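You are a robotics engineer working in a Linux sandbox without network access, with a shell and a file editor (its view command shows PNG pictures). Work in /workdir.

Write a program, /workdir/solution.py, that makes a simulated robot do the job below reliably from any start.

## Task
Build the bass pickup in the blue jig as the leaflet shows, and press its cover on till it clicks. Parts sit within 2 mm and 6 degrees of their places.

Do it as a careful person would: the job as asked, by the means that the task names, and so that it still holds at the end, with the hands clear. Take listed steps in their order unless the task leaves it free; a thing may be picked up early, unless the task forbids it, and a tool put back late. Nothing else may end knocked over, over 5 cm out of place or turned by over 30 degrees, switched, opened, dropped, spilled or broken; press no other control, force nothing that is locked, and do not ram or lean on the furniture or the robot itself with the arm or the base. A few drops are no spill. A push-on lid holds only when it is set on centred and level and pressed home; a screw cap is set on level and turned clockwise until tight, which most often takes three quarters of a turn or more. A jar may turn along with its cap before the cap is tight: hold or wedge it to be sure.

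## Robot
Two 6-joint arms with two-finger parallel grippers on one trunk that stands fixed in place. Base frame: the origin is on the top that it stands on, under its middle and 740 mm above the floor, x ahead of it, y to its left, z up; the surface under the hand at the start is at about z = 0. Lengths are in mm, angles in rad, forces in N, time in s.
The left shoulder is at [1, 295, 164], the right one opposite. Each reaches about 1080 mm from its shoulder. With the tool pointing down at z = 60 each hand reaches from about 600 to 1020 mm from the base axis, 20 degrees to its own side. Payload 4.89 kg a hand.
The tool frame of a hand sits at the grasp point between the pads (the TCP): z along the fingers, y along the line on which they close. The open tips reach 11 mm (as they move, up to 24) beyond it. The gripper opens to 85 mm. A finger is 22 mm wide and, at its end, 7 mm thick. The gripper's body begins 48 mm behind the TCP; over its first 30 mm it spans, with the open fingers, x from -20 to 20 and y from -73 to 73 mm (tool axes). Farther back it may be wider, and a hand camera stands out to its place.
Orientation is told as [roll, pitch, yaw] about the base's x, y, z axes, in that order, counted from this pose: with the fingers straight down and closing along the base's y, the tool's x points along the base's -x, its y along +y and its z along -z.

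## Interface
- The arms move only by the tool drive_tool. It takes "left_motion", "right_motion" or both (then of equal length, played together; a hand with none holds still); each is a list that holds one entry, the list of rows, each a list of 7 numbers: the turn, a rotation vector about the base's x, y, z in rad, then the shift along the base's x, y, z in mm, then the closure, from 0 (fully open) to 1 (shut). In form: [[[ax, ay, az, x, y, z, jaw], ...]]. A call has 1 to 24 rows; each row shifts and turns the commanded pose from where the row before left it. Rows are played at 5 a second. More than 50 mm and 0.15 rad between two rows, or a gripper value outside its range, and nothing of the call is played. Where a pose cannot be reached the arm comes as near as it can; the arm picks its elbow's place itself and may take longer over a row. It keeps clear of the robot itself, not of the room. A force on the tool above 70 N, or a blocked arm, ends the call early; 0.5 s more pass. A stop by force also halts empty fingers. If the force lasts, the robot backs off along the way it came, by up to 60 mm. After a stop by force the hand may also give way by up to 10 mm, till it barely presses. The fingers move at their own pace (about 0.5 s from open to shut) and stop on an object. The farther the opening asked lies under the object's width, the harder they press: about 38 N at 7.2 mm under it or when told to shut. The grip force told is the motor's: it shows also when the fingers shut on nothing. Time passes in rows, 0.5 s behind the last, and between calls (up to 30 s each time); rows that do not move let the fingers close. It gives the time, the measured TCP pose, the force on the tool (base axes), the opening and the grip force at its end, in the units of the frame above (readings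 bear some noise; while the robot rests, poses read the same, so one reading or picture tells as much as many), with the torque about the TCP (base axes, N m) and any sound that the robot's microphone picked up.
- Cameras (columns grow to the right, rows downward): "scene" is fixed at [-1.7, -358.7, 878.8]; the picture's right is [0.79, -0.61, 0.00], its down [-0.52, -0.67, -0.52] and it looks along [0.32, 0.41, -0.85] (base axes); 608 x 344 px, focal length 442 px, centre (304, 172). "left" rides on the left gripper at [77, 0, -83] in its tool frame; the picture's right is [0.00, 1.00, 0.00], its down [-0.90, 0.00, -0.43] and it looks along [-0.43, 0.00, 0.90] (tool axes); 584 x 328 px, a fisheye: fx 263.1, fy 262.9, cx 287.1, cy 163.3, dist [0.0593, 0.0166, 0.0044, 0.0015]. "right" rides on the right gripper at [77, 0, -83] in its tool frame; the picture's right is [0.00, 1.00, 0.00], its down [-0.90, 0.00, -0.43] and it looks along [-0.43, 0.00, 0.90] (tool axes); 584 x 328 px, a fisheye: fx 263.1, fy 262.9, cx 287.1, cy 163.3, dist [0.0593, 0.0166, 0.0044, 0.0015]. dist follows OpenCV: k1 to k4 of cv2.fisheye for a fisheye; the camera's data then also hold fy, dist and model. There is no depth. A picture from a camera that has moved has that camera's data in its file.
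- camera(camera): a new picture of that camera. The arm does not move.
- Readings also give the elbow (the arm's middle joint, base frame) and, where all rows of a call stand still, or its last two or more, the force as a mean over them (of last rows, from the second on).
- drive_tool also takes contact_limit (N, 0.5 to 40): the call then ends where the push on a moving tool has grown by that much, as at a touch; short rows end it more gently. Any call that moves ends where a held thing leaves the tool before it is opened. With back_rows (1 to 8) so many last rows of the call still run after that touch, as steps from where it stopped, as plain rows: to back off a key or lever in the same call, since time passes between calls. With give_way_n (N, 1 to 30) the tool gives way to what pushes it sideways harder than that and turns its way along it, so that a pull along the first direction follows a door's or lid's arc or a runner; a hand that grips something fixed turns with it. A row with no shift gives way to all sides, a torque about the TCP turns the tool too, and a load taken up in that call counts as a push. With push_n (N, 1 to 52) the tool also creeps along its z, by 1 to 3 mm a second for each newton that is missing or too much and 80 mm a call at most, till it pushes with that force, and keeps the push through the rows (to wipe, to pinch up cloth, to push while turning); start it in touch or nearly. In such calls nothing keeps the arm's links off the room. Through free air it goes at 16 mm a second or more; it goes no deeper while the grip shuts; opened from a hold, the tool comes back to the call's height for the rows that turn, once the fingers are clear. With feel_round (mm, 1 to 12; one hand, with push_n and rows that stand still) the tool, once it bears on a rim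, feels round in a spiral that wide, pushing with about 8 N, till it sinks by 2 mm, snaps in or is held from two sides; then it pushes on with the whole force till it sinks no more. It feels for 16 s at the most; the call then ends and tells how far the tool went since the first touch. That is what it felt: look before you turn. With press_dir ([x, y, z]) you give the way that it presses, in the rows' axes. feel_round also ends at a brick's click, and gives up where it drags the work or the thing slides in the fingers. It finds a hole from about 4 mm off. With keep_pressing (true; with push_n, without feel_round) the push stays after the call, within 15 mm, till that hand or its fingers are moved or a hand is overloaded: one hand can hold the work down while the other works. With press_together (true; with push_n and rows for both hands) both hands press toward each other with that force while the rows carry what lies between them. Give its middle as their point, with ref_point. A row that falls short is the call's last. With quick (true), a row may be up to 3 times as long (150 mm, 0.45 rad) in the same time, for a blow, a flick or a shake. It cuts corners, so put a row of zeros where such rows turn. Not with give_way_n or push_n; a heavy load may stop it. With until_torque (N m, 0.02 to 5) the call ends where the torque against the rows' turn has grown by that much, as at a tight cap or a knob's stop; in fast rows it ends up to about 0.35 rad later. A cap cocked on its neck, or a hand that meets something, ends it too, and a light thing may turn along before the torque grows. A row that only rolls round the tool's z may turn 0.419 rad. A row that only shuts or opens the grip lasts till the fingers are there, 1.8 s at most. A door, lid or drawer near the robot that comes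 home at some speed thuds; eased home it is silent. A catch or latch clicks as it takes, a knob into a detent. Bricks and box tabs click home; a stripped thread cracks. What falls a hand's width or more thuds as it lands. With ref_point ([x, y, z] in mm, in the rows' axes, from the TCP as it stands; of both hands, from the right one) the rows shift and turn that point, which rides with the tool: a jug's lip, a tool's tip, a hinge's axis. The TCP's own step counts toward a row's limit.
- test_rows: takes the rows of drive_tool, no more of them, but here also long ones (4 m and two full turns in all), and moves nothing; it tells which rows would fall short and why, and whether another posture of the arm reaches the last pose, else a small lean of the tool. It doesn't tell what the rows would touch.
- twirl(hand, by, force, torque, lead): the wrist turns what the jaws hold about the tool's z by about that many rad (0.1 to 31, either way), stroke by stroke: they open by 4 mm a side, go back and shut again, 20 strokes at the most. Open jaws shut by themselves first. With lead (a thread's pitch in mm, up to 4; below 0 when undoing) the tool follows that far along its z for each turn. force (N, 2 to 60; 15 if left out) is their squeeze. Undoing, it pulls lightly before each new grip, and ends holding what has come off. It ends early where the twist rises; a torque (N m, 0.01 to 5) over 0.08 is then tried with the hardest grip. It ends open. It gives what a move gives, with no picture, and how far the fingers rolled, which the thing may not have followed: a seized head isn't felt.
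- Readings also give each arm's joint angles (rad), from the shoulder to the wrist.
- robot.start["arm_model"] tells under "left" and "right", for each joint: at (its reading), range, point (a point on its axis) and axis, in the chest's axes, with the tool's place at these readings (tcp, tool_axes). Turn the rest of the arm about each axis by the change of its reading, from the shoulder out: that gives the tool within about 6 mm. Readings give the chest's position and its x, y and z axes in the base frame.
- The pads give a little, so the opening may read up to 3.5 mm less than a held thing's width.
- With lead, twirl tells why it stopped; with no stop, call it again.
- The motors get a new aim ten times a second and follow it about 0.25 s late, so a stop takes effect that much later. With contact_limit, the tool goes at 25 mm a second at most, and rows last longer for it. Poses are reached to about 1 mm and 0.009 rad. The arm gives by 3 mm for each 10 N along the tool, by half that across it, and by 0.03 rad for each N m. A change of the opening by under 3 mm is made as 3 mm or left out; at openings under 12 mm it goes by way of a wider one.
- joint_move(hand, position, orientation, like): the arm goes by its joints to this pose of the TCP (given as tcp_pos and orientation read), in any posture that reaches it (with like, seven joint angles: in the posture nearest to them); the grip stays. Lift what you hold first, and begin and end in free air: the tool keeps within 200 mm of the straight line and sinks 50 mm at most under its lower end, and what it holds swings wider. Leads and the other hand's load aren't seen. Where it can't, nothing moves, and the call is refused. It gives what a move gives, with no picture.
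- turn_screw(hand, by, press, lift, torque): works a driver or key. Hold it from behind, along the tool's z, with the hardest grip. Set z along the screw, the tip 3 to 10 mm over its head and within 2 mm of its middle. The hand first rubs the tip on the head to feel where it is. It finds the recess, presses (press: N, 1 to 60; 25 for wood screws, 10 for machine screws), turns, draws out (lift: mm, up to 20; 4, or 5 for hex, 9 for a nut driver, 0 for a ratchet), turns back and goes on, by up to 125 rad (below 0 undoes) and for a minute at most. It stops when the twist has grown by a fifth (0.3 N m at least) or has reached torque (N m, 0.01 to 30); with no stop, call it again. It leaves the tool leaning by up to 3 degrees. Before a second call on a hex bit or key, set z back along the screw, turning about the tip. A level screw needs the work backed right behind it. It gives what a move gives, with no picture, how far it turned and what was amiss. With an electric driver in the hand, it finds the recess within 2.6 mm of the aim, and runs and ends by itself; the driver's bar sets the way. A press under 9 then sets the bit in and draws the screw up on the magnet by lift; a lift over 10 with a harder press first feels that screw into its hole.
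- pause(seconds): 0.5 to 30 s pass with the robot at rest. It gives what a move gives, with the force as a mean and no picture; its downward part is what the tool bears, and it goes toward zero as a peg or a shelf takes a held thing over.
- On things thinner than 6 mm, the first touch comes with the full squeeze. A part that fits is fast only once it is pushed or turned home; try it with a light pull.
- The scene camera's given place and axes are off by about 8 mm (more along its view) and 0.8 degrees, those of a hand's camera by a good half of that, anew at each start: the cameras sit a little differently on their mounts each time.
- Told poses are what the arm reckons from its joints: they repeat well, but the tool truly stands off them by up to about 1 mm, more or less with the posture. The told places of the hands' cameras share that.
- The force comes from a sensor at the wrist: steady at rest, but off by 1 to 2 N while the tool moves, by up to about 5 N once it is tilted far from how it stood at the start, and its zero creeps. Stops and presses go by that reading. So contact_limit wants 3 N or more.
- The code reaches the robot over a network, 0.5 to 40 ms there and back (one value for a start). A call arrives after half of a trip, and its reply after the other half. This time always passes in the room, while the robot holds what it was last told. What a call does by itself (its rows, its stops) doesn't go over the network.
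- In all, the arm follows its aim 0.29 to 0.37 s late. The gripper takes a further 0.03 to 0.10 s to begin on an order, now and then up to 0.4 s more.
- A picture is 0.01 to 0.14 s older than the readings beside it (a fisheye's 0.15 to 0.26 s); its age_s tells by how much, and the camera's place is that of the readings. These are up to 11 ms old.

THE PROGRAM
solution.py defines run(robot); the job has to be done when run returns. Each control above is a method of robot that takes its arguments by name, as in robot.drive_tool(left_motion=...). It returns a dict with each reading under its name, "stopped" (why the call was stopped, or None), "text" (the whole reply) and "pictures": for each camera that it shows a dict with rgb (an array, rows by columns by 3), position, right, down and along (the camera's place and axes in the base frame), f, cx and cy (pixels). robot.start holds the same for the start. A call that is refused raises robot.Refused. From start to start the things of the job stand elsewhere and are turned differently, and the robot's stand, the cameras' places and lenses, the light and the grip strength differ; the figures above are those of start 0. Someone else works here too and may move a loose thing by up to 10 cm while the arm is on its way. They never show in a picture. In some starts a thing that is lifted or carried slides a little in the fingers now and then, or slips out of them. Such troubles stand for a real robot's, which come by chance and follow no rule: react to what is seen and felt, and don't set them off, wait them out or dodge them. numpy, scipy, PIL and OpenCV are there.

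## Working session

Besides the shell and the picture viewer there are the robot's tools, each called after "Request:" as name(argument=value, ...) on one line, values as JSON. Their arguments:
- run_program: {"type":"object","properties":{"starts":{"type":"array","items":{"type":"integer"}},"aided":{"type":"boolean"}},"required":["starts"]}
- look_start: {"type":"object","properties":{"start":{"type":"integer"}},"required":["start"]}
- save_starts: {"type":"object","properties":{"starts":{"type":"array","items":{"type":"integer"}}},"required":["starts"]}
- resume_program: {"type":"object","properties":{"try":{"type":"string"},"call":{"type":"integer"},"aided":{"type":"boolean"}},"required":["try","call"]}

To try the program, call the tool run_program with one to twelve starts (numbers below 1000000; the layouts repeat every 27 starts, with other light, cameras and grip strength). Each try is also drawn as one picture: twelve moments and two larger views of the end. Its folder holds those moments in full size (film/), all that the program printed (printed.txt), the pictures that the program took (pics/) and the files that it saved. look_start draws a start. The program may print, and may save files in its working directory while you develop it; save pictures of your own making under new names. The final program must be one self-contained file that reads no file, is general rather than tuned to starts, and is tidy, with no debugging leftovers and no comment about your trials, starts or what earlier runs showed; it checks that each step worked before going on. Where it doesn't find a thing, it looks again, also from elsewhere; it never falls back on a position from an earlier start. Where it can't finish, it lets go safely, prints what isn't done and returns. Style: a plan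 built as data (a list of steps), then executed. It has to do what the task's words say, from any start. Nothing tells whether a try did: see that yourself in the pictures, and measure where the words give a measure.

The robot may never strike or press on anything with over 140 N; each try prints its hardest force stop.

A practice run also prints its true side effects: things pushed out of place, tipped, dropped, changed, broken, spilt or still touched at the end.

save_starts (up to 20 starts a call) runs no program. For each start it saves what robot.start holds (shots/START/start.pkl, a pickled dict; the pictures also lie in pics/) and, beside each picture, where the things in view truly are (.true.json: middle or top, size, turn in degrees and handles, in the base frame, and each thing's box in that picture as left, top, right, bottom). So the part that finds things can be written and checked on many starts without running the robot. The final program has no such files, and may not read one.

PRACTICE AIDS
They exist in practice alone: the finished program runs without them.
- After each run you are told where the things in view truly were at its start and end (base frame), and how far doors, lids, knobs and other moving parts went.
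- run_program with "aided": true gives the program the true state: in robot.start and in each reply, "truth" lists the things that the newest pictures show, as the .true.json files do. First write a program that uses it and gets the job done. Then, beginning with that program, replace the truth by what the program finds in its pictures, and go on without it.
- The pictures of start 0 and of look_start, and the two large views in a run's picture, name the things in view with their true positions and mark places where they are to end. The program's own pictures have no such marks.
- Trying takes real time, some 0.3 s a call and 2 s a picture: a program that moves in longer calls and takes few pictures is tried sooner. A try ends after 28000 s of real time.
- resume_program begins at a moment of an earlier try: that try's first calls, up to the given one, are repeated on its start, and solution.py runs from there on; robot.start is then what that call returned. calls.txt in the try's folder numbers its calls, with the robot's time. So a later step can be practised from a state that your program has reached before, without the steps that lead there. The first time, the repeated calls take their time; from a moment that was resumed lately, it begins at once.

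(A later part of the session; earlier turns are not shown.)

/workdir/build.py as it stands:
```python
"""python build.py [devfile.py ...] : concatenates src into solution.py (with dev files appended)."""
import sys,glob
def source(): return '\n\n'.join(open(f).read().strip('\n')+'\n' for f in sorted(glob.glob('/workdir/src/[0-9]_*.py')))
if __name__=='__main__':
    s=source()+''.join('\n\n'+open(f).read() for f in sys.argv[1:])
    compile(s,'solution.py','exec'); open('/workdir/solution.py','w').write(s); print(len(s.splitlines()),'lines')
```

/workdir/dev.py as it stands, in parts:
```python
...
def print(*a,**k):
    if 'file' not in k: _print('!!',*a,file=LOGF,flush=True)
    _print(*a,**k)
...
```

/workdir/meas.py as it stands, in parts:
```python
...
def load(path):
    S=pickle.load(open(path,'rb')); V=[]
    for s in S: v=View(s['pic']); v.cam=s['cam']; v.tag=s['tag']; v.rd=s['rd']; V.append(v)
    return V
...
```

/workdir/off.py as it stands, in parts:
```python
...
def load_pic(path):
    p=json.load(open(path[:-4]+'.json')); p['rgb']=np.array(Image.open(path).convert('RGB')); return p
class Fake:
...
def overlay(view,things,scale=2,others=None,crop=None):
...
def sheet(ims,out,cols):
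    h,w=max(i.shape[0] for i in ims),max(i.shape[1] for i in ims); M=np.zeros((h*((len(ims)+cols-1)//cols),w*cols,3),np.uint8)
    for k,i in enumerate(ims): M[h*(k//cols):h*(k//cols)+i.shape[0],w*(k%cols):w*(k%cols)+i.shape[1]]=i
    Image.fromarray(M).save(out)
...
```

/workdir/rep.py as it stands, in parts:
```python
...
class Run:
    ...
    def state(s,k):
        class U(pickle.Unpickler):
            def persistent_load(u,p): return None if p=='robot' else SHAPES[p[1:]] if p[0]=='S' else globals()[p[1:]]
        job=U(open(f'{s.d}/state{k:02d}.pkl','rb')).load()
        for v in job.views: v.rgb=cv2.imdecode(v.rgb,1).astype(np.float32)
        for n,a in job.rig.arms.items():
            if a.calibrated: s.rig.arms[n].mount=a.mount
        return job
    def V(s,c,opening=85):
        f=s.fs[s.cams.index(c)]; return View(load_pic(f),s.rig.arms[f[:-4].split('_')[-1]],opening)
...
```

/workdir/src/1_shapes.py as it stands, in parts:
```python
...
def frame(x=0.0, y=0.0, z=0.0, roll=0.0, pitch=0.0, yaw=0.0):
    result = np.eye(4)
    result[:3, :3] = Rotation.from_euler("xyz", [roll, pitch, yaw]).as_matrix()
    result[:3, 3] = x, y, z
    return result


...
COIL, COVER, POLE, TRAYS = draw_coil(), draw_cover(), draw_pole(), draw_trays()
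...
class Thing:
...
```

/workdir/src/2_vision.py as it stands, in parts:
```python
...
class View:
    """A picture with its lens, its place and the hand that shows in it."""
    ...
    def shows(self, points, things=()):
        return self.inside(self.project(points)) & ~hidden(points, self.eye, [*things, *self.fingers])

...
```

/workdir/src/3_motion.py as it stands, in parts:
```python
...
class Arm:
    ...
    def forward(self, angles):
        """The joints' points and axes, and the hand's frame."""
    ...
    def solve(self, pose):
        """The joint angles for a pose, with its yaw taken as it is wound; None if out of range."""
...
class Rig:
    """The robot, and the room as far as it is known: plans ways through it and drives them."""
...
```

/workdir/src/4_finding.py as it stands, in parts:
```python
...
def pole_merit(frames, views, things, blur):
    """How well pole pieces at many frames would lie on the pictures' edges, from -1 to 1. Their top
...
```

View /workdir/v/a.png

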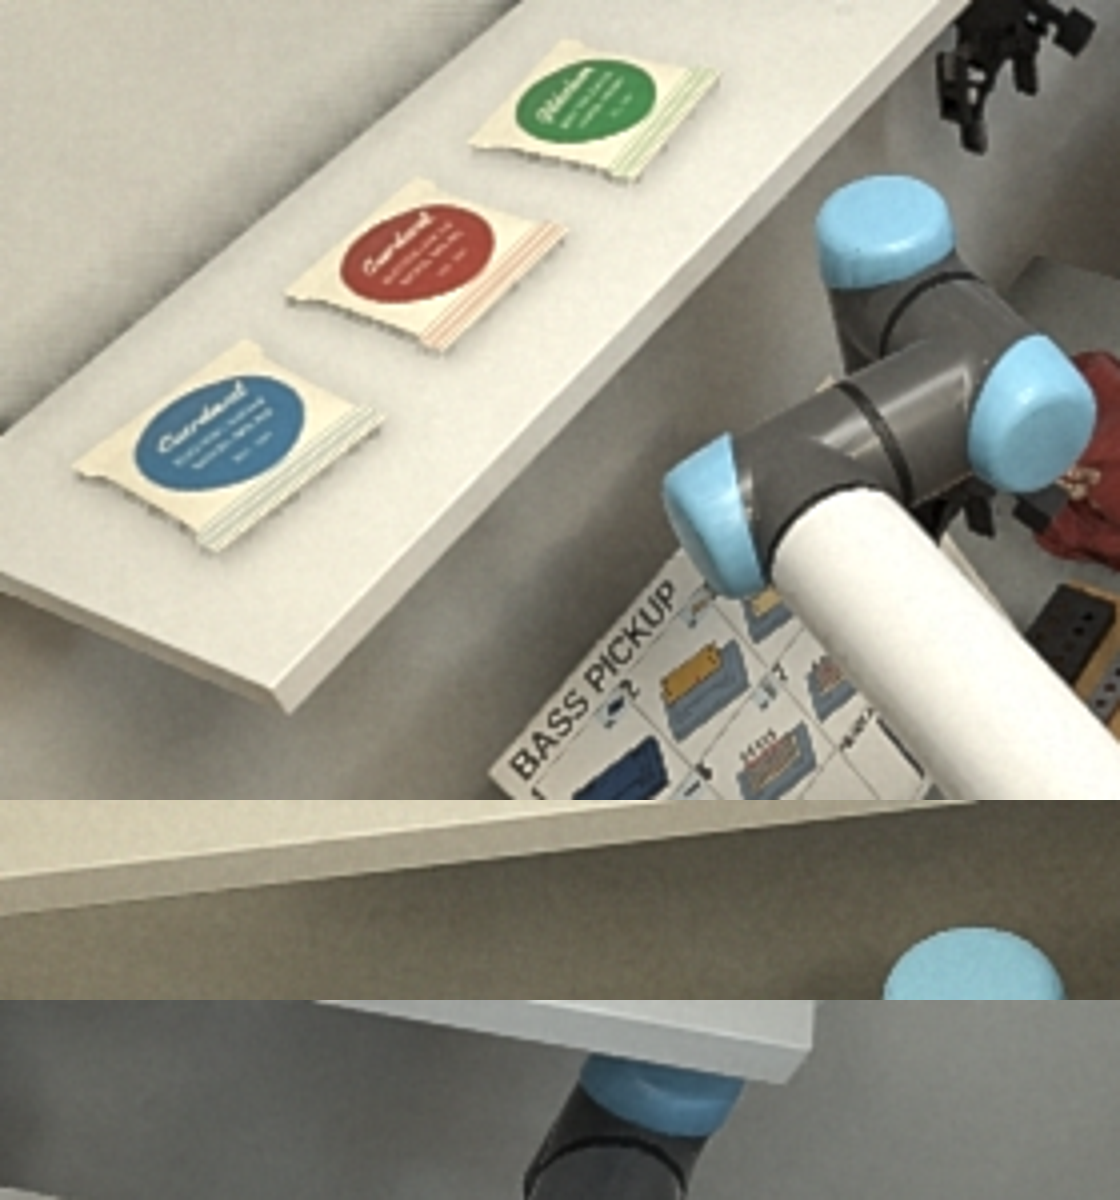

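```bash
cd /workdir && cat > t61.py <<'EOF'
from off import *
def ray(d,px,bx):
    p=load_pic(d+'/pics/000_scene.png'); v=View(p); w=v.frame[:3,:3]@np.r_[(np.array(px)-v.centre)/v.focal,1]; return v.eye-[*bx,0],w
def at(r,axis,val): e,w=r; return e+w*(val-e[axis])/w[axis]
A=('runs/018_start105',(314.7,134.7)); B=('shots/13',(370,110)); C=('runs/019_start114',(265,135))
for wall in (385,400,415): print('wall',wall,[at(ray(A[0],px,A[1]),0,wall).round() for px in((0,109),(130,0))])
for z in (600,650,700,750,800):
    print(z,'105',[at(ray(A[0],px,A[1]),2,z).round()[:2] for px in((72.5,178),(242,0))],'13',[at(ray(B[0],px,B[1]),2,z).round()[:2] for px in((0,29),(245,0))],'114',[at(ray(C[0],px,C[1]),2,z).round()[:2] for px in((380,0),(496,21))])
st=pickle.load(open('shots/0/start.pkl','rb')); rig=Rig(Fake(st)); a=rig.arms['left']
for pose in ([641,95,248,0,0,0],[641,95,340,0,0,0],[500,150,340,0,0,0]):
    ang=a.solve(np.array(pose,float)); print(pose,a.forward(ang)[0].round().tolist())
EOF
python t61.py
```

```text
wall 385 [array([385., 272., 614.]), array([ 385., -150.,  620.])]
wall 400 [array([400., 265., 602.]), array([ 400., -164.,  608.])]
wall 415 [array([415., 259., 590.]), array([ 415., -178.,  596.])]
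600 105 [array([143., 341.]), array([ 148., -295.])] 13 [array([138., 357.]), array([139., -63.])] 114 [array([ 186., -318.]), array([ 184., -530.])]
650 105 [array([ 99., 362.]), array([ 103., -227.])] 13 [array([ 84., 312.]), array([ 85., -66.])] 114 [array([ 129., -314.]), array([ 127., -502.])]
700 105 [array([ 54., 384.]), array([  59., -159.])] 13 [array([ 30., 267.]), array([ 31., -68.])] 114 [array([  72., -311.]), array([  71., -474.])]
750 105 [array([ 10., 406.]), array([ 14., -91.])] 13 [array([-25., 222.]), array([-23., -70.])] 114 [array([  15., -307.]), array([  14., -446.])]
800 105 [array([-34., 427.]), array([-30., -23.])] 13 [array([-79., 176.]), array([-78., -73.])] 114 [array([ -42., -303.]), array([ -43., -418.])]
[641, 95, 248, 0, 0, 0] [[60.0, 420.0, 164.0], [18.0, 288.0, 164.0], [216.0, 363.0, 556.0], [584.0, 246.0, 490.0], [546.0, 125.0, 490.0], [641.0, 95.0, 390.0]]
[641, 95, 340, 0, 0, 0] [[60.0, 420.0, 164.0], [18.0, 288.0, 164.0], [211.0, 365.0, 557.0], [584.0, 246.0, 582.0], [546.0, 125.0, 582.0], [641.0, 95.0, 482.0]]
[500, 150, 340, 0, 0, 0] [[60.0, 420.0, 164.0], [21.0, 288.0, 164.0], [64.0, 411.0, 589.0], [440.0, 300.0, 582.0], [404.0, 178.0, 582.0], [500.0, 150.0, 482.0]]
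```

```bash
cd /workdir && awk '/^== 3 /,/^== 4 /' runs/019_start113/log.txt | cut -c1-190; awk '/^== 16 /,/^END/' runs/019_start113/log.txt | grep -v '^   #' | cut -c1-190
```

```text
== 3 far magnet after call 205 t=309.7 cpu=51
   #207 r n13 d [ -8.29 224.91 -16.3 ]  -> [305.6 288.7  86.5] [    2    12 -1569] F [-1.6 -0.6 -0.6] w 24.0  
 grasp right at [306.27 290.13  15.14   0.06  -0.61  89.74] cost 0.7 [306.29 289.85  41.64  -0.06   0.61 -90.26] 12.0 24.0 True
 confirm #208 magnet True [306.21 290.17  15.19   0.06  -0.58  89.95] 1.0
   #209 r n3 d [  0.1    0.57 -28.91]  -> [305.9 288.9  57.3] [    2    12 -1569] F [-1.3 -0.1 -0.2] w 0.0  
   #210 r n4 d [ 0.09  0.34 -8.88] co=5 -> [305.9 289.7  49.2] [    2    12 -1569] F [-1.7  0.3  0.5] w 0.0  
   #211 r n16 d [ 0.09  0.1  -5.65] co=3 -> [306.1 289.8  45.5] [    2    12 -1569] F [-0.8 -0.1  1.4] w 0.0 STOP 
   #212 r n3 d [ 0.05 -0.11 12.18]  -> [306.  289.5  58. ] [   -5     7 -1569] F [-1.1  0.1 -0.1] w 0.0  
 feel_top -0.18
   #213 r n1 d [0. 0. 0.]  -> [306.  289.5  58. ] [   -5     7 -1569] F [-1.6  0.3 -0.1] w 24.0  
   #214 r n3 d [ 0.1   0.22 -9.35] co=5 -> [306.4 290.1  48.9] [   -2    10 -1576] F [-1.2  0.7  0.4] w 24.0  
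   #215 r n6 d [-0.06 -0.01 -7.12] co=4.0 -> [306.7 289.9  41.6] [   -2     9 -1576] F [-0.2  0.4  0.3] w 24.0  
   #216 r n1 d [0. 0. 0.]  -> [306.7 289.9  41.6] [   -2     9 -1576] F [-0.5  0.4  0.8] w 12.0  
   #217 r n3 d [0. 0. 8.]  -> [306.5 289.9  49.4] [   -2    10 -1576] F [-0.8  0.3  0. ] w 12.0  
   #218 r n3 d [ 0.  0. 32.]  -> [306.2 289.6  81.2] [   -2     9 -1576] F [-1.1 -0.9 -0.8] w 12.0  
 DROP at row 10
   #221 r n13 d [   6.34 -249.98   15.96]  -> [312.5  40.4  97.8] [  4   2 -91] F [-2.4 -0.4 -0.3] w 4.4 it left the tool (practice) 
!! far magnet: the magnet slipped out of the fingers
   #222 r n3 d [ 0.  0. 25.]  -> [312.8  40.4 122.8] [  4   2 -91] F [-1.2  0.3 -0.9] w 4.4  
   #223 r n3 d [ 0.14 -0.53  0.  ]  -> [313.3  39.7 123. ] [ -3  -6 -91] F [-1.1 -0.3 -1.9] w 0.0  
   #224 r n12 d [  0.     0.   -52.22] co=5 -> [312.9  39.4  71. ] [ -3  -6 -91] F [-0.7  0.   0.8] w 0.0  
   #225 r n11 d [  0.     0.   -14.13] co=10 -> [313.   39.4  58.4] [ -3  -4 -91] F [-1.8 -0.3  3.3] w 0.0  
   #226 r n3 d [ 0.  0. 26.]  -> [313.1  39.4  83.4] [ -2  -6 -91] F [-1.6  0.1 -0.7] w 0.0  
 tamp False [-2.18]
   #228 r n5 d [23.49  0.96 37.03]  -> [336.8  40.3 120.8] [ -3 251  -2] F [-1.5 -1.  -1.3] w 84.8  
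   #231 r n14 d [-3.92 88.9   0.  ]  -> [332.8 129.6 120.4] [  -2  249 1574] F [-1.4 -0.9  0.8] w 84.8  
   #234 r n24 d [  -0.04 -177.9    -0.17]  -> [332.8 -47.2 120. ] [   -5   253 -1576] F [-1.5  0.2 -0.7] w 84.8  
   #235 r n1 d [0. 0. 0.]  -> [332.8 -47.1 120. ] [   -7   251 -1576] F [-1.6  0.5 -0.7] w 84.8  
 seek magnet missing 0  [311.83  65.94  34.87  -0.02  -0.07 166.05] 0.76
 search magnet [312.43  40.55  71.2 ] missing 0 [array([311.83,  65.94,  34.87,  -0.02,  -0.07, 166.05])]
   #238 r n14 d [-51.74 121.6  -13.48]  -> [281.2  72.8 107.2] [   2    5 -248] F [-1.   0.1 -0.3] w 24.4  
 grasp right at [311.83  65.94  34.87  -0.02  -0.07 166.05] cost 10.6 [280.81  73.64  61.41   0.02   0.07 -13.95] 12.0 24.0 False
 confirm #239 magnet False [310.74  65.43  34.87  -0.02  -0.07 166.27] 0.53
!! far magnet: the magnet is no longer where it was
   #240 r n3 d [ 0.  0. 25.]  -> [281.3  72.9 131.8] [   2    5 -250] F [-1.6 -0.7  0.3] w 24.4  
   #242 r n6 d [ 53.6   -7.76 -11.85]  -> [334.8  65.9 119.7] [ -2 248   2] F [-1.6  0.   0. ] w 85.2  
   #245 r n14 d [-3.96 88.76  0.04]  -> [331.4 154.5 119.6] [  -2  255 1569] F [-1.8 -0.2  0.1] w 85.2  
   #248 r n24 d [  -0.13 -177.9     0.07]  -> [331.4 -22.4 119.9] [   -5   253 -1566] F [-1.2  0.  -0.2] w 85.2  
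   #249 r n1 d [0. 0. 0.]  -> [331.4 -22.3 119.8] [   -5   251 -1566] F [-1.1 -0.3  0.6] w 85.2  
 seek magnet missing 0  [311.67  66.15  34.74  -0.49   1.05 165.82] 0.68
 search magnet [310.74  65.43  34.87] missing 0 [array([311.67,  66.15,  34.74,  -0.49,   1.05, 165.82])]
   #252 r n14 d [ 10.28  81.18 -13.01]  -> [341.9  59.  106.4] [   7  -21 -246] F [-1.1  0.1  0. ] w 23.6  
 grasp right at [311.67  66.15  34.74  -0.49   1.05 165.82] cost 10.3 [342.17  58.22  61.83   0.49  -1.05 -14.18] 12.0 24.0 False
 confirm #253 magnet True [312.16  65.51  34.8   -0.49   1.07 165.88] 0.66
   #254 r n3 d [  0.86  -0.82 -28.8 ]  -> [342.8  58.5  78.5] [   7  -21 -246] F [-0.6 -0.8  0.3] w 0.0  
   #255 r n5 d [ 0.04 -0.26 -9.18] co=5 -> [342.7  58.4  68.9] [   7  -21 -246] F [-1.3 -0.2  1. ] w 0.0  
   #256 r n15 d [ 0.05 -0.24 -5.5 ] co=3 -> [343.   58.5  67.4] [   7  -21 -246] F [-1.5 -0.9  0.5] w 0.0 STOP 
   #257 r n3 d [-0.25 -0.23 10.46]  -> [342.7  58.3  77.6] [   7  -21 -246] F [-1.   0.8 -0.1] w 0.0  
 feel_top 1.49
   #258 r n1 d [0. 0. 0.]  -> [342.7  58.5  77.9] [  12  -16 -246] F [-0.5  0.   0.4] w 24.0  
   #259 r n3 d [-0.04 -0.43 -7.45] co=5 -> [343.   57.2  70.5] [  12  -16 -246] F [-1.1 -0.1 -0.5] w 24.0  
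   #260 r n6 d [-0.02  0.13 -7.03] co=4.0 -> [343.   57.2  63.7] [  11  -16 -246] F [-0.9  0.2  0. ] w 24.0  
   #261 r n1 d [0. 0. 0.]  -> [343.   57.2  63.8] [  11  -16 -246] F [-0.8  0.2 -0.2] w 12.0  
   #262 r n3 d [0. 0. 8.]  -> [342.9  57.2  71.2] [  11  -16 -246] F [-1.7 -0.3 -1.9] w 12.0  
   #263 r n3 d [ 0.  0. 32.]  -> [342.7  57.2 103.9] [  11  -16 -246] F [-1.1 -0.2 -1.1] w 12.0  
   #265 r n5 d [ 28.66  87.82 -28.77]  -> [370.8 144.9  74.7] [ 1 -2 -2] F [-1.7 -0.5 -0.6] w 12.0  
   #266 r n8 d [  0.19   0.07 -41.94] co=4.0 -> [371.1 145.1  33.1] [ 1 -2 -2] F [-0.7  0.  -0.1] w 12.0  
   #267 r n16 d [  0.1    0.01 -10.06] co=3 -> [371.3 145.2  27.1] [-4  6 -2] F [-1.3  0.3  1.4] w 12.0 STOP 
   #268 r n2 d [0. 0. 0.]  -> [371.2 145.2  27.1] [-4  6 -2] F [-0.9  0.7  0.3] w 20.0  
   #269 r n3 d [ 0.04  0.01 12.  ]  -> [371.1 145.2  39. ] [-4  6 -2] F [-1.4  0.  -1.4] w 20.0  
   #270 r n1 d [ 0.  0. 18.]  -> [371.4 145.5  57.2] [-4  4 -2] F [-1.5  0.  -0.4] w 20.0  
 set_down [371.33 145.28  57.11  -0.15   0.23  -0.07]
   #272 r n5 d [-32.49  -0.07  14.39]  -> [339.1 145.1  71.5] [0 2 5] F [-0.5  0.4  0.3] w 24.0  
 grasp right at [338.83 145.21   0.     0.     0.     0.05] cost 1.9 [338.83 145.21  26.5    0.     0.     0.05] 12.0 24.0 True
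 confirm #273 magnet False [339.13 145.09   0.     0.    -0.    -0.14] 0.51
!! far magnet: the magnet is no longer where it was
   #274 r n3 d [ 0.  0. 25.]  -> [338.8 144.8  96.3] [0 2 5] F [-1.2  0.3  0.2] w 24.0  
   #276 r n4 d [24.19  0.06  1.39]  -> [363.1 144.9  98.4] [  7 250   2] F [-1.7 -0.8 -0.3] w 85.2  
   #279 r n14 d [-3.93 88.97 -0.17]  -> [359.6 234.   97.7] [   2  250 1565] F [-1.6 -0.6  0.5] w 85.2  
   #282 r n24 d [  -0.07 -177.86    0.03]  -> [359.6  56.2  97.8] [   -4   249 -1571] F [-1.8  1.2  0.2] w 85.2  
   #283 r n1 d [0. 0. 0.]  -> [359.6  56.3  97.7] [   -4   249 -1569] F [-1.6  0.9 -0.1] w 85.2  
 seek magnet missing 0  [338.62 145.14  -1.68  -0.09  -0.12  -0.48] 0.8
 search magnet [339.13 145.09   0.  ] missing 0 [array([338.62, 145.14,  -1.68,  -0.09,  -0.12,  -0.48])]
   #286 r n15 d [ -8.86  88.96 -27.95]  -> [350.5 144.9  70.3] [  0   2 -12] F [-0.7  0.1  0.3] w 24.4  
 grasp right at [338.62 145.14  -1.68  -0.09  -0.12  -0.48] cost 6.7 [350.56 145.09  24.84  -0.09  -0.12  -0.48] 12.0 24.0 True
 confirm #287 magnet True [339.71 145.03  -1.65  -0.09  -0.13  -0.16] 0.92
   #288 r n3 d [  1.13  -0.05 -29.11]  -> [351.6 145.5  41.5] [-7 -4 -3] F [-1.5 -0.3  0.1] w 0.0  
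   #289 r n5 d [ 0.02 -0.16 -9.19] co=5 -> [351.6 145.6  32.7] [-7 -4 -3] F [-0.3  0.1  0.6] w 0.0  
   #290 r n16 d [ 0.02 -0.18 -5.75] co=3 -> [351.6 145.6  30.4] [ 2  2 -3] F [-0.3  0.2  0.9] w 0.0 STOP 
   #291 r n3 d [-0.02 -0.11 10.46]  -> [351.3 145.4  41. ] [ 2  2 -3] F [-1.  -0.1 -0.1] w 0.0  
 feel_top 1.53
   #292 r n1 d [0. 0. 0.]  -> [351.3 145.4  41. ] [ 2  2 -3] F [-0.9  0.   0. ] w 24.0  
   #293 r n3 d [ 0.18 -0.2  -7.54] co=5 -> [351.6 144.8  33.2] [ 2  2 -3] F [-1.3  0.1 -0.2] w 24.0  
   #294 r n6 d [ 0.02  0.05 -6.94] co=4.0 -> [351.6 144.9  26.2] [ 0  2 -3] F [-1.4  0.4  0.4] w 24.0  
   #295 r n1 d [0. 0. 0.]  -> [351.6 145.   26.4] [-5 -2 -3] F [-1.4  0.3  0.5] w 12.0  
   #296 r n3 d [0. 0. 8.]  -> [351.5 144.5  34.7] [-7 -4 -3] F [-0.5  0.1 -1.3] w 12.0  
   #297 r n3 d [ 0.  0. 32.]  -> [351.6 145.   66.5] [-7 -4 -3] F [-1.5  0.3 -0.5] w 12.0  
   #299 r n7 d [ -26.96 -106.17   30.8 ]  -> [324.9  38.8  97.5] [  3   2 -89] F [-1.   0.1 -0.5] w 12.0  
 sight #300 grip [-12.71   0.13 -26.81  -0.     0.23  -0.19] ag 0.8 jig [314.2   52.31  -0.17  -0.    -0.   174.48] 0.74 off seat [   0.3    -0.15   40.77    0.16    0.37 -179.84]
   #301 r n1 d [ 0.39 -0.07 -7.75]  -> [324.8  38.9  89.7] [  2 -11 -89] F [-0.7  0.6 -0.2] w 12.0  
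   #302 r n7 d [  0.09  -0.07 -20.23] co=6 -> [325.3  38.8  69.5] [  2 -11 -89] F [-1.1 -0.1 -0.5] w 12.0  
 sight #303 grip [-12.7    0.2  -26.36  -0.01  -0.18  -0.19] ag 0.76 jig [314.35  52.38  -0.06  -0.    -0.   174.49] 0.81 off seat [  -0.01   -0.36   12.83    0.11   -0.78 -179.88]
   #304 r n3 d [ 0.29 -0.16 -2.46] co=10 -> [325.5  38.2  67.3] [  4   2 -87] F [-1.5  0.2 -0.4] w 12.0  
   #305 r n5 d [-0.02  0.11 -1.6 ] co=4.0 -> [325.5  38.3  66.2] [  4   2 -87] F [-1.6 -0.5 -1. ] w 12.0  
   #306 r n13 d [-0.02  0.08 -4.72] co=5 -> [325.4  38.2  61.4] [  2   2 -98] F [-1.7 -0.6  2.9] w 12.0  
 insert True (0, 0) err [0.01 0.36 4.94] [ 0.1  -0.07 -0.42] lowest 5.5
   #307 r n2 d [0. 0. 0.]  -> [325.5  38.5  61.3] [ -2   5 -98] F [-1.3 -0.1  0.7] w 20.0  
   #308 r n3 d [ 0.05  0.   12.  ]  -> [325.4  38.5  72.9] [ -2   5 -98] F [-0.8 -0.9  0. ] w 20.0  
   #309 r n1 d [ 0.  0. 18.]  -> [325.1  38.3  90.7] [ -2   5 -98] F [-0.4  1.1 -0.8] w 20.0  
   #310 r n3 d [-12.63   1.46   0.  ]  -> [313.4  39.6  90.7] [ -2   5 -96] F [-1.5 -0.5 -0.2] w 0.0  
   #311 r n6 d [ -0.2    0.1  -20.22] co=5 -> [313.3  39.6  70.3] [  4  -2 -98] F [-1.2  0.   0.2] w 0.0  
   #312 r n11 d [  0.    0.  -13.9] co=10 -> [313.3  39.6  60.7] [  4  -2 -98] F [-0.8  0.1  2. ] w 0.0 STOP 
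   #313 r n3 d [ 0.  0. 26.]  -> [312.9  39.4  86.7] [  5  -2 -98] F [-1.8 -0.5 -0.3] w 0.0  
 tamp True [0.06]
   #314 r n3 d [ 0.  0. 20.]  -> [313.1  39.4 107.2] [  7  -3 -97] F [-0.7  0.4  0.2] w 85.2  
 seat #315 True [0. 0. 0. 0. 0. 0.] 0.99
== 4 near magnet after call 315 t=468.9 cpu=67
== 16 near pole piece 5 after call 733 t=1056.4 cpu=108
 grasp right at [ 513.89 -204.19    9.5     0.      0.      0.  ] cost 1.1 [ 513.89 -204.19   38.4     0.      0.     90.  ] 9.5 20.5 True
 confirm #736 pole piece False [ 513.89 -204.19    9.5     0.      0.      0.  ] 0.09
!! near pole piece 5: the pole piece is no longer where it was
 inspect False [ 513.89 -203.84    9.5     0.      0.      0.  ]
 inspect False [ 520.06 -211.19    9.5     0.      0.      0.  ]
 inspect False [ 485.86 -199.19   12.75   90.     85.99]
 inspect False [ 495.86 -198.19   12.75   90.    107.01]
 inspect True [ 513.54 -203.52    9.5     0.      0.      0.  ]
 search pole piece [ 513.89 -204.19    9.5 ] missing 0 [array([ 513.54, -203.52,    9.5 ,    0.  ,    0.  ,    0.  ])]
 grasp right at [ 513.54 -203.52    9.5     0.      0.      0.  ] cost 1.1 [ 513.54 -203.52   38.4     0.      0.     67.5 ] 9.5 20.5 True
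 confirm #793 pole piece False [ 513.54 -203.52    9.5     0.      0.      0.  ] 0.07
!! near pole piece 5: the pole piece is no longer where it was
 inspect False [ 513.71 -204.02    9.5     0.      0.      0.  ]
 inspect False [ 519.21 -211.84    9.5     0.      0.      0.  ]
 inspect False [ 549.21 -241.52    9.5     0.      0.      0.  ]
 inspect False [ 492.21 -198.69   12.75   90.     92.01]
 inspect False [ 479.86 -199.02   12.75   90.     82.73]
 inspect False [ 529.71 -232.02    9.5     0.      0.      0.  ]
 inspect False [ 497.89 -213.02    4.75   90.     11.28]
 inspect True [ 513.86 -204.02    9.5     0.      0.      0.  ]
 search pole piece [ 513.54 -203.52    9.5 ] missing 0 [array([ 513.86, -204.02,    9.5 ,    0.  ,    0.  ,    0.  ])]
 grasp right at [ 513.86 -204.02    9.5     0.      0.      0.  ] cost 2.9 [ 517.92 -199.96   37.82    0.     11.46   45.  ] 9.5 20.5 True
 confirm #868 pole piece True [ 513.86 -203.84    9.5     0.      0.      0.  ] 0.5
 gauge shift [-0.89 -0.04  0.08  0.    0.33  0.  ]
 sight #877 grip [ -0.6   -0.   -28.54   0.   -11.19   0.  ] ag 0.49 jig [312.87  51.78  -0.15  -0.01   0.   174.41] 0.61 off seat [  11.28  -29.24   41.3     0.12    0.22 -179.77]
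 sight #880 grip [ -0.6   -0.   -28.54   0.   -11.19   0.  ] ag 0.51 jig [312.7   52.15  -0.21  -0.     0.   174.44] 0.53 off seat [ -0.33   1.11  19.62  -0.22  -0.07 179.79]
 insert True (0, 0) err [-0.56  1.7   2.23] [0.92 0.1  0.44] lowest 5.0
 seat #889 False [-0.  0. -0. -0.  0.  0.] [0.5 2. ]
 tamp True [-0.2]
== 17 cover after call 893 t=1270.8 cpu=134
 grasp right at [ 467.31 -119.92    7.27   -0.1    -0.06   90.  ] cost 4.6 [ 467.25 -119.96   41.82    0.1     0.06  -90.  ] 56.6 63.1 True
 confirm #896 cover True [ 466.49 -120.5     7.33   -0.11   -0.03   90.03] 0.87
 DROP at row 10
!! cover: the cover slipped out of the fingers
 seek cover missing 0 tumbled [321.12 -32.4    8.96  18.45   0.07 174.53] 0.82
 search cover [304.64 -31.41  78.13] missing 0 [array([321.12, -32.4 ,   8.96,  18.45,   0.07, 174.53])]
 grasp right at [321.12 -32.4    8.96  18.45   0.07 174.53] NONE
 review cover missing 0 poles missing 0
 grasp right at [321.12 -32.4    8.96  18.45   0.07 174.53] NONE
!! Stopped: there is no cover that a hand can take
!! Not done: cover
END calls 918 cpu 146 MB 356
```

```bash
cd /workdir && awk '/^== 12 /,/^== 13 /' runs/019_start113/log.txt | cut -c1-190; ls runs/019_start113/*.jpg | tr '\n' ' ' | sed 's#runs/019_start113/##g'
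```

```text
== 12 near pole piece 1 after call 572 t=823.2 cpu=87
   #574 r n16 d [  90.85 -260.65  -41.37]  -> [ 374.7 -219.    83.2] [   0    2 1571] F [-0.5  0.7 -0.4] w 20.4  
 grasp right at [ 374.21 -219.37    9.5     0.      0.      0.  ] cost 1.0 [ 374.21 -219.37   38.4     0.      0.     90.  ] 9.5 20.5 True
 confirm #575 pole piece True [ 375.21 -218.87    9.5     0.      0.      0.  ] 0.9
   #576 r n1 d [  0.89   0.39 -19.94]  -> [ 376.2 -218.4   63.4] [   0    2 1571] F [-1.   0.2  0.1] w 20.4  
   #577 r n5 d [ -0.28  -0.14 -18.  ] co=5 -> [ 375.4 -218.5   44.8] [   2    2 1571] F [-1.2  0.6  0.4] w 20.4  
   #578 r n6 d [-0.04 -0.11 -6.82] co=4.0 -> [ 375.6 -218.5   38.6] [   0    2 1571] F [0.  0.1 0.2] w 20.4  
   #579 r n1 d [0. 0. 0.]  -> [ 375.6 -218.5   38.7] [   0    2 1571] F [0.1 0.3 1. ] w 9.2  
   #580 r n3 d [0. 0. 8.]  -> [ 375.5 -218.5   46.3] [   0    2 1571] F [-1.1  0.2 -0.5] w 9.2  
   #581 r n3 d [ 0.  0. 32.]  -> [ 375.3 -218.6   78.7] [   2    2 1571] F [-0.3  0.7 -0.8] w 9.2  
   #583 r n14 d [-14.37 307.95  37.85]  -> [360.4  89.7 115.8] [   2   -2 3039] F [-1.1 -0.8 -0.6] w 9.2  
 gauge shift [-0.31  0.03 -0.03  0.   -0.69 -0.  ]
 sight #584 grip [ -0.62   0.07 -29.23   0.    -0.8   -0.  ] ag 0.68 jig [312.86  52.68   0.     0.01  -0.01 174.37] 0.83 off seat [ -7.81 -29.7   40.26   0.05  -0.93  -0.03]
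 DROP at row 0
   #586 r n3 d [-11.78 -28.31  -7.78]  -> [349.7  61.2 108.2] [  -3   16 3041] F [-0.6  0.4 -1. ] w 0.0 it left the tool (practice) 
!! near pole piece 1: the pole piece slipped out of the fingers
   #587 r n3 d [ 0.  0. 25.]  -> [349.6  61.1 132.9] [  -5   16 3041] F [-0.8  1.2 -0.8] w 0.0  
   #588 r n3 d [ 0.41 -0.22  0.  ]  -> [349.8  61.1 132.8] [   0   -3 3040] F [-0.7 -0.3 -0.6] w 0.0  
   #589 r n10 d [  0.09  -0.04 -42.92] co=5 -> [349.7  61.4  89.6] [   0   -3 3040] F [-0.5  0.8  0. ] w 0.0  
   #590 r n11 d [  0.     0.   -13.85] co=10 -> [349.6  61.3  76. ] [   0   -3 3040] F [-0.3  0.1 -0.1] w 0.0  
   #591 r n3 d [ 0.  0. 26.]  -> [349.3  61.2 101.8] [   0   -3 3040] F [-0.8  1.2 -0.4] w 0.0  
 tamp False [-4.09]
   #593 r n24 d [25.   -0.02 17.86]  -> [373.5  61.4 118.7] [ -2 253  -3] F [-1.2  0.1 -1.2] w 85.2  
   #594 r n2 d [0. 0. 0.]  -> [373.4  61.3 118.6] [ -2 253  -2] F [-1.8  0.4 -1.1] w 85.2  
   #597 r n14 d [-3.9  88.87 -0.  ]  -> [369.6 149.9 118.5] [   5  251 1567] F [-0.2  0.4 -0.1] w 85.2  
   #600 r n24 d [   0.43 -177.79    0.41]  -> [369.7 -26.9 118.5] [   -2   250 -1576] F [-1.1  0.5 -0.4] w 85.2  
   #601 r n1 d [0. 0. 0.]  -> [369.7 -26.9 118.6] [   -2   250 -1576] F [-1.   0.8 -0.6] w 85.2  
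   #604 r n16 d [ 22.98 117.71 -24.66]  -> [392.5  90.4  93.3] [   2 -100    0] F [-1.1  0.9 -0.3] w 85.2  
   #607 r n14 d [-33.28  33.4    0.45]  -> [358.7 123.9  93. ] [  -2 -101 1569] F [-1.  -0.2 -0.1] w 85.2  
 inspect True [360.46  89.93  29.5    0.     0.     0.  ]
 search pole piece [350.78  61.11  78.99] missing 0 [array([360.46,  89.93,  29.5 ,   0.  ,   0.  ,   0.  ])]
   #610 r n3 d [  0.91 -33.79   9.14]  -> [359.5  90.1 102.6] [   0   -2 1569] F [-0.9  0.4 -0.4] w 20.0  
 grasp right at [360.46  89.93  29.5    0.     0.     0.  ] cost 2.6 [360.46  89.93  58.4    0.     0.    90.  ] 9.5 20.5 True
 confirm #611 pole piece True [360.28  89.93  29.5    0.     0.     0.  ] 0.65
   #612 r n1 d [  0.15  -0.05 -19.76]  -> [359.7  90.2  82.6] [   0   -2 1569] F [-1.4  0.7 -0.6] w 20.0  
   #613 r n5 d [  0.19  -0.08 -17.76] co=5 -> [359.9  90.4  65.2] [   0   -2 1569] F [-1.2 -0.1 -0.6] w 20.0  
   #614 r n6 d [ 0.13 -0.14 -6.94] co=4.0 -> [359.8  90.2  58.5] [   0   -2 1578] F [-1.   0.   0.5] w 20.0  
   #615 r n1 d [0. 0. 0.]  -> [359.8  90.2  58.6] [   0   -2 1578] F [0.1 0.1 0.1] w 9.6  
   #616 r n3 d [0. 0. 8.]  -> [359.7  89.9  66.2] [   0   -2 1578] F [-1.3  0.5 -0.9] w 9.6  
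   #617 r n3 d [ 0.  0. 32.]  -> [359.6  89.8  98.6] [   0   -2 1578] F [-0.7  0.9 -0.4] w 9.6  
   #619 r n13 d [ 1.56 -0.81 17.85]  -> [361.   89.7 116.2] [   0   -2 3032] F [-0.1 -0.1 -1.8] w 9.6  
 gauge shift [1.02 0.07 0.02 0.   0.25 0.  ]
 sight #620 grip [  0.69   0.11 -29.08   0.     0.37   0.  ] ag 0.94 jig [312.79  52.69   0.01   0.01  -0.01 174.39] 0.82 off seat [ -6.87 -29.4   40.98   0.     0.25  -0.45]
   #621 r n3 d [-10.35 -28.29  -7.98]  -> [349.9  61.1 107.9] [   0   -2 3040] F [-0.6  1.1 -0.5] w 9.6  
   #622 r n5 d [  0.31  -0.03 -13.2 ] co=6 -> [350.8  60.5  94.5] [   0   -2 3040] F [-0.8  0.7  0.1] w 9.6  
 sight #623 grip [  0.69   0.11 -29.08   0.     0.37   0.  ] ag 0.65 jig [312.81  52.79  -0.06   0.     0.01 174.25] 0.79 off seat [-0.03  0.55 19.28  0.    0.24  0.13]
   #624 r n2 d [ 0.06  0.17 -1.91] co=10 -> [350.1  61.4  92.7] [   0   -2 3040] F [-0.4  0.4  0.9] w 9.6  
   #625 r n4 d [ 0.26 -0.11 -1.43] co=4.0 -> [351.5  61.1  91.4] [   0   -2 3040] F [-0.1  0.8  0.1] w 9.6  
   #626 r n13 d [-0.16 -0.02 -4.49] co=5 -> [351.5  61.1  86.5] [   0   -2 3040] F [-0.2  0.6  1. ] w 9.6  
   #627 r n14 d [  0.     0.   -12.57] co=5 -> [351.6  61.2  86.5] [   0   -2 3040] F [0.1 0.5 1.1] w 9.6 STOP 
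   #628 r n14 d [  0.     0.   -12.28] co=8 -> [351.8  61.5  86.5] [   3   -5 3040] F [-0.1  0.5  0.8] w 9.6 STOP 
   #629 r n14 d [  0.     0.   -12.28] co=11 -> [351.5  61.3  86.5] [   3   -4 3040] F [-0.1  0.   1.2] w 9.6 STOP 
 insert False (0, 0) err [-0.51 -0.32 11.28] [0.17 0.13 0.13] lowest 0.0
!! near pole piece 1: the pole piece did not go in
   #630 r n3 d [ 0.  0. 25.]  -> [351.   61.  110.8] [   3   -5 3040] F [-0.9  1.  -1.4] w 9.6  
   #632 r n5 d [ 13.77  84.25 -24.72]  -> [364.8 145.1  86.1] [    3   -11 -3142] F [-0.7  0.8 -1.1] w 9.6  
   #633 r n8 d [  0.02   0.05 -41.86] co=4.0 -> [364.8 145.3  44.3] [    3   -11 -3142] F [-1.3  1.1 -0.3] w 9.6  
   #634 r n16 d [ 0.02 -0.01 -9.92] co=3 -> [364.9 145.3  36.5] [    3    -9 -3142] F [-0.3  0.8  0.1] w 9.6 STOP 
   #635 r n2 d [0. 0. 0.]  -> [364.9 145.3  36.4] [    3   -11 -3142] F [-0.9  0.8 -0.4] w 18.0  
   #636 r n4 d [ 0.1   0.01 12.  ]  -> [364.8 145.2  48.3] [    3    -9 -3142] F [-1.   0.5 -1.8] w 18.0  
   #637 r n1 d [ 0.  0. 18.]  -> [364.6 145.1  66.9] [    3    -9 -3142] F [-0.8  1.2 -0.6] w 18.0  
 set_down [ 364.85  145.24   66.6     0.09   -0.47 -179.99]
   #639 r n3 d [-0.83 -0.05 16.8 ]  -> [364.6 144.8  82.9] [    0    -3 -3142] F [-0.6  0.8 -0.3] w 20.8  
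 grasp right at [ 364.02  145.19    9.5     0.      0.   -179.95] cost 0.9 [364.02 145.19  38.4    0.     0.   180.  ] 9.5 20.5 True
 confirm #640 pole piece True [365.35 145.52   9.5    0.     0.     0.  ] 0.87
   #641 r n1 d [  1.15   0.48 -19.85]  -> [365.8 145.8  63.9] [    0    -3 -3142] F [-0.5  0.5  0.3] w 20.8  
   #642 r n5 d [ -0.14  -0.07 -18.15] co=5 -> [365.3 145.5  45.1] [    0    -3 -3142] F [-0.6  0.  -0.6] w 20.8  
   #643 r n6 d [ 0.01  0.02 -6.91] co=4.0 -> [365.6 146.   38.8] [    0    -3 -3142] F [-1.2  0.7 -0.1] w 20.8  
   #644 r n1 d [0. 0. 0.]  -> [365.7 146.   38.9] [    3     2 -3142] F [-0.6  1.3 -0.5] w 9.2  
   #645 r n3 d [0. 0. 8.]  -> [365.7 145.7  46.6] [    3     2 -3142] F [-0.4  0.8 -1.1] w 9.2  
   #646 r n3 d [ 0.  0. 32.]  -> [365.5 145.5  78.5] [    3     2 -3142] F [-0.9  0.5 -0.6] w 9.2  
   #648 r n5 d [ -3.5  -56.61  37.96]  -> [361.8  89.1 116.5] [   0    4 3037] F [-1.   1.  -1.1] w 9.2  
 gauge shift [-0.12 -0.   -0.   -0.   -0.32  0.  ]
 sight #649 grip [  0.29   0.04 -29.4   -0.    -0.44   0.  ] ag 0.56 jig [312.63  52.76  -0.01   0.01  -0.01 174.33] 0.84 off seat [ -8.51 -28.77  40.96  -0.02  -0.24  -0.13]
   #650 r n3 d [-11.95 -27.94  -7.93]  -> [349.6  61.4 109.1] [   0    4 3037] F [-0.7  0.5 -1.3] w 9.2  
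   #651 r n5 d [  0.12  -0.08 -13.47] co=6 -> [349.6  61.4  95.2] [   0    4 3037] F [ 0.4  1.1 -0.2] w 9.2  
 sight #652 grip [  0.29   0.04 -29.4   -0.    -0.44   0.  ] ag 0.44 jig [312.66  52.87  -0.1    0.01   0.01 174.37] 0.83 off seat [ 0.59  0.   19.7  -0.01 -0.21 -0.19]
   #653 r n3 d [ 0.19  0.14 -2.05] co=10 -> [349.6  61.6  93.3] [   0    4 3037] F [-0.7  1.1  0.1] w 9.2  
   #654 r n5 d [ 0.15 -0.07 -1.53] co=4.0 -> [350.1  61.9  92.2] [   0   12 3043] F [-1.2  0.4 -0.4] w 9.2  
   #655 r n13 d [-0.   -0.16 -4.65] co=5 -> [350.1  61.5  86.7] [   1   12 3043] F [-1.2 -0.2 -0.2] w 9.2  
   #656 r n14 d [  0.     0.   -12.55] co=5 -> [350.1  61.6  75.6] [   0   12 3043] F [-0.1 -0.1  0.3] w 9.2 STOP 
 insert True (0, 0) err [ 0.01 -0.24  0.09] [-0.01  0.24  0.15] lowest 0.0
   #657 r n2 d [0. 0. 0.]  -> [350.1  61.6  75.5] [   0   12 3043] F [ 0.3  0.  -0.4] w 18.0  
   #658 r n3 d [-0.12  0.02 12.  ]  -> [349.8  61.5  87.2] [   1   12 3043] F [-0.1  0.4 -0.7] w 18.0  
   #659 r n1 d [ 0.  0. 18.]  -> [350.1  61.6 105.8] [   0   12 3043] F [-0.9  0.8 -0.8] w 18.0  
   #660 r n3 d [ 0.  0. 20.]  -> [349.9  61.3 125.7] [   0   12 3043] F [-0.6 -0.1 -0.4] w 85.2  
 seat #661 True [ 0.  0. -0. -0.  0. -0.] [0.45 1.  ]
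== 13 near pole piece 2 after call 661 t=953.0 cpu=99
o082_confirm.jpg o106_confirm.jpg o122_confirm.jpg o131_sight.jpg o134_sight.jpg o147_seat.jpg o150_confirm.jpg o159_sight.jpg o162_sight.jpg o176_seat.jpg o179_confirm.jpg o188_sight.jpg o191_sight.jpg o205_seat.jpg o208_confirm.jpg o239_confirm.jpg o253_confirm.jpg o273_confirm.jpg o287_confirm.jpg o300_sight.jpg o303_sight.jpg o315_seat.jpg o318_confirm.jpg o331_sight.jpg o334_sight.jpg o346_seat.jpg o349_confirm.jpg o358_sight.jpg o361_sight.jpg o375_seat.jpg o378_confirm.jpg o387_sight.jpg o390_sight.jpg o403_seat.jpg o406_confirm.jpg o415_sight.jpg o418_sight.jpg o427_seat.jpg o430_confirm.jpg o477_confirm.jpg o486_sight.jpg o489_sight.jpg o500_seat.jpg o503_confirm.jpg o512_sight.jpg o515_sight.jpg o524_seat.jpg o527_confirm.jpg o536_sight.jpg o539_sight.jpg o548_seat.jpg o551_confirm.jpg o560_sight.jpg o563_sight.jpg o572_seat.jpg o575_confirm.jpg o584_sight.jpg o611_confirm.jpg o620_sight.jpg o623_sight.jpg o640_confirm.jpg o649_sight.jpg o652_sight.jpg o661_seat.jpg o664_confirm.jpg o673_sight.jpg o676_sight.jpg o685_seat.jpg o688_confirm.jpg o697_sight.jpg o700_sight.jpg o709_seat.jpg o712_confirm.jpg o721_sight.jpg o724_sight.jpg o733_seat.jpg o736_confirm.jpg o793_confirm.jpg o868_confirm.jpg o877_sight.jpg o880_sight.jpg o889_seat.jpg o896_confirm.jpg 
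```

```bash
cd /workdir && cat > t62.py <<'EOF'
from rep import *
R=Run('019_start113'); job=R.state(16); pos=np.array([513.9,-204,9.5]); pole=Thing(POLE,frame(*pos))
ims=[]
for c in R.cams:
    if c<80 or 733<c<870:
        v=R.V(c,20 if c in(736,793,868) else 85)
        if v.shows(pos[None])[0] and norm(v.eye-pos)<260:
            im=overlay(v,[],6,crop=(pos,26)); m=pole_merit(pole.frame[None],[v],[],0.8)[0]*((150/norm(v.eye-pos))**2+.25)/((150/norm(v.eye-pos))**2)
            cv2.putText(im,f'{c} d{norm(v.eye-pos):.0f} m{m:.2f}',(5,20),0,.6,(255,255,0),2); ims.append(im)
print(len(ims)); sheet(ims[:24],'v/a.png',6)
EOF
python t62.py
```

```text
47
```

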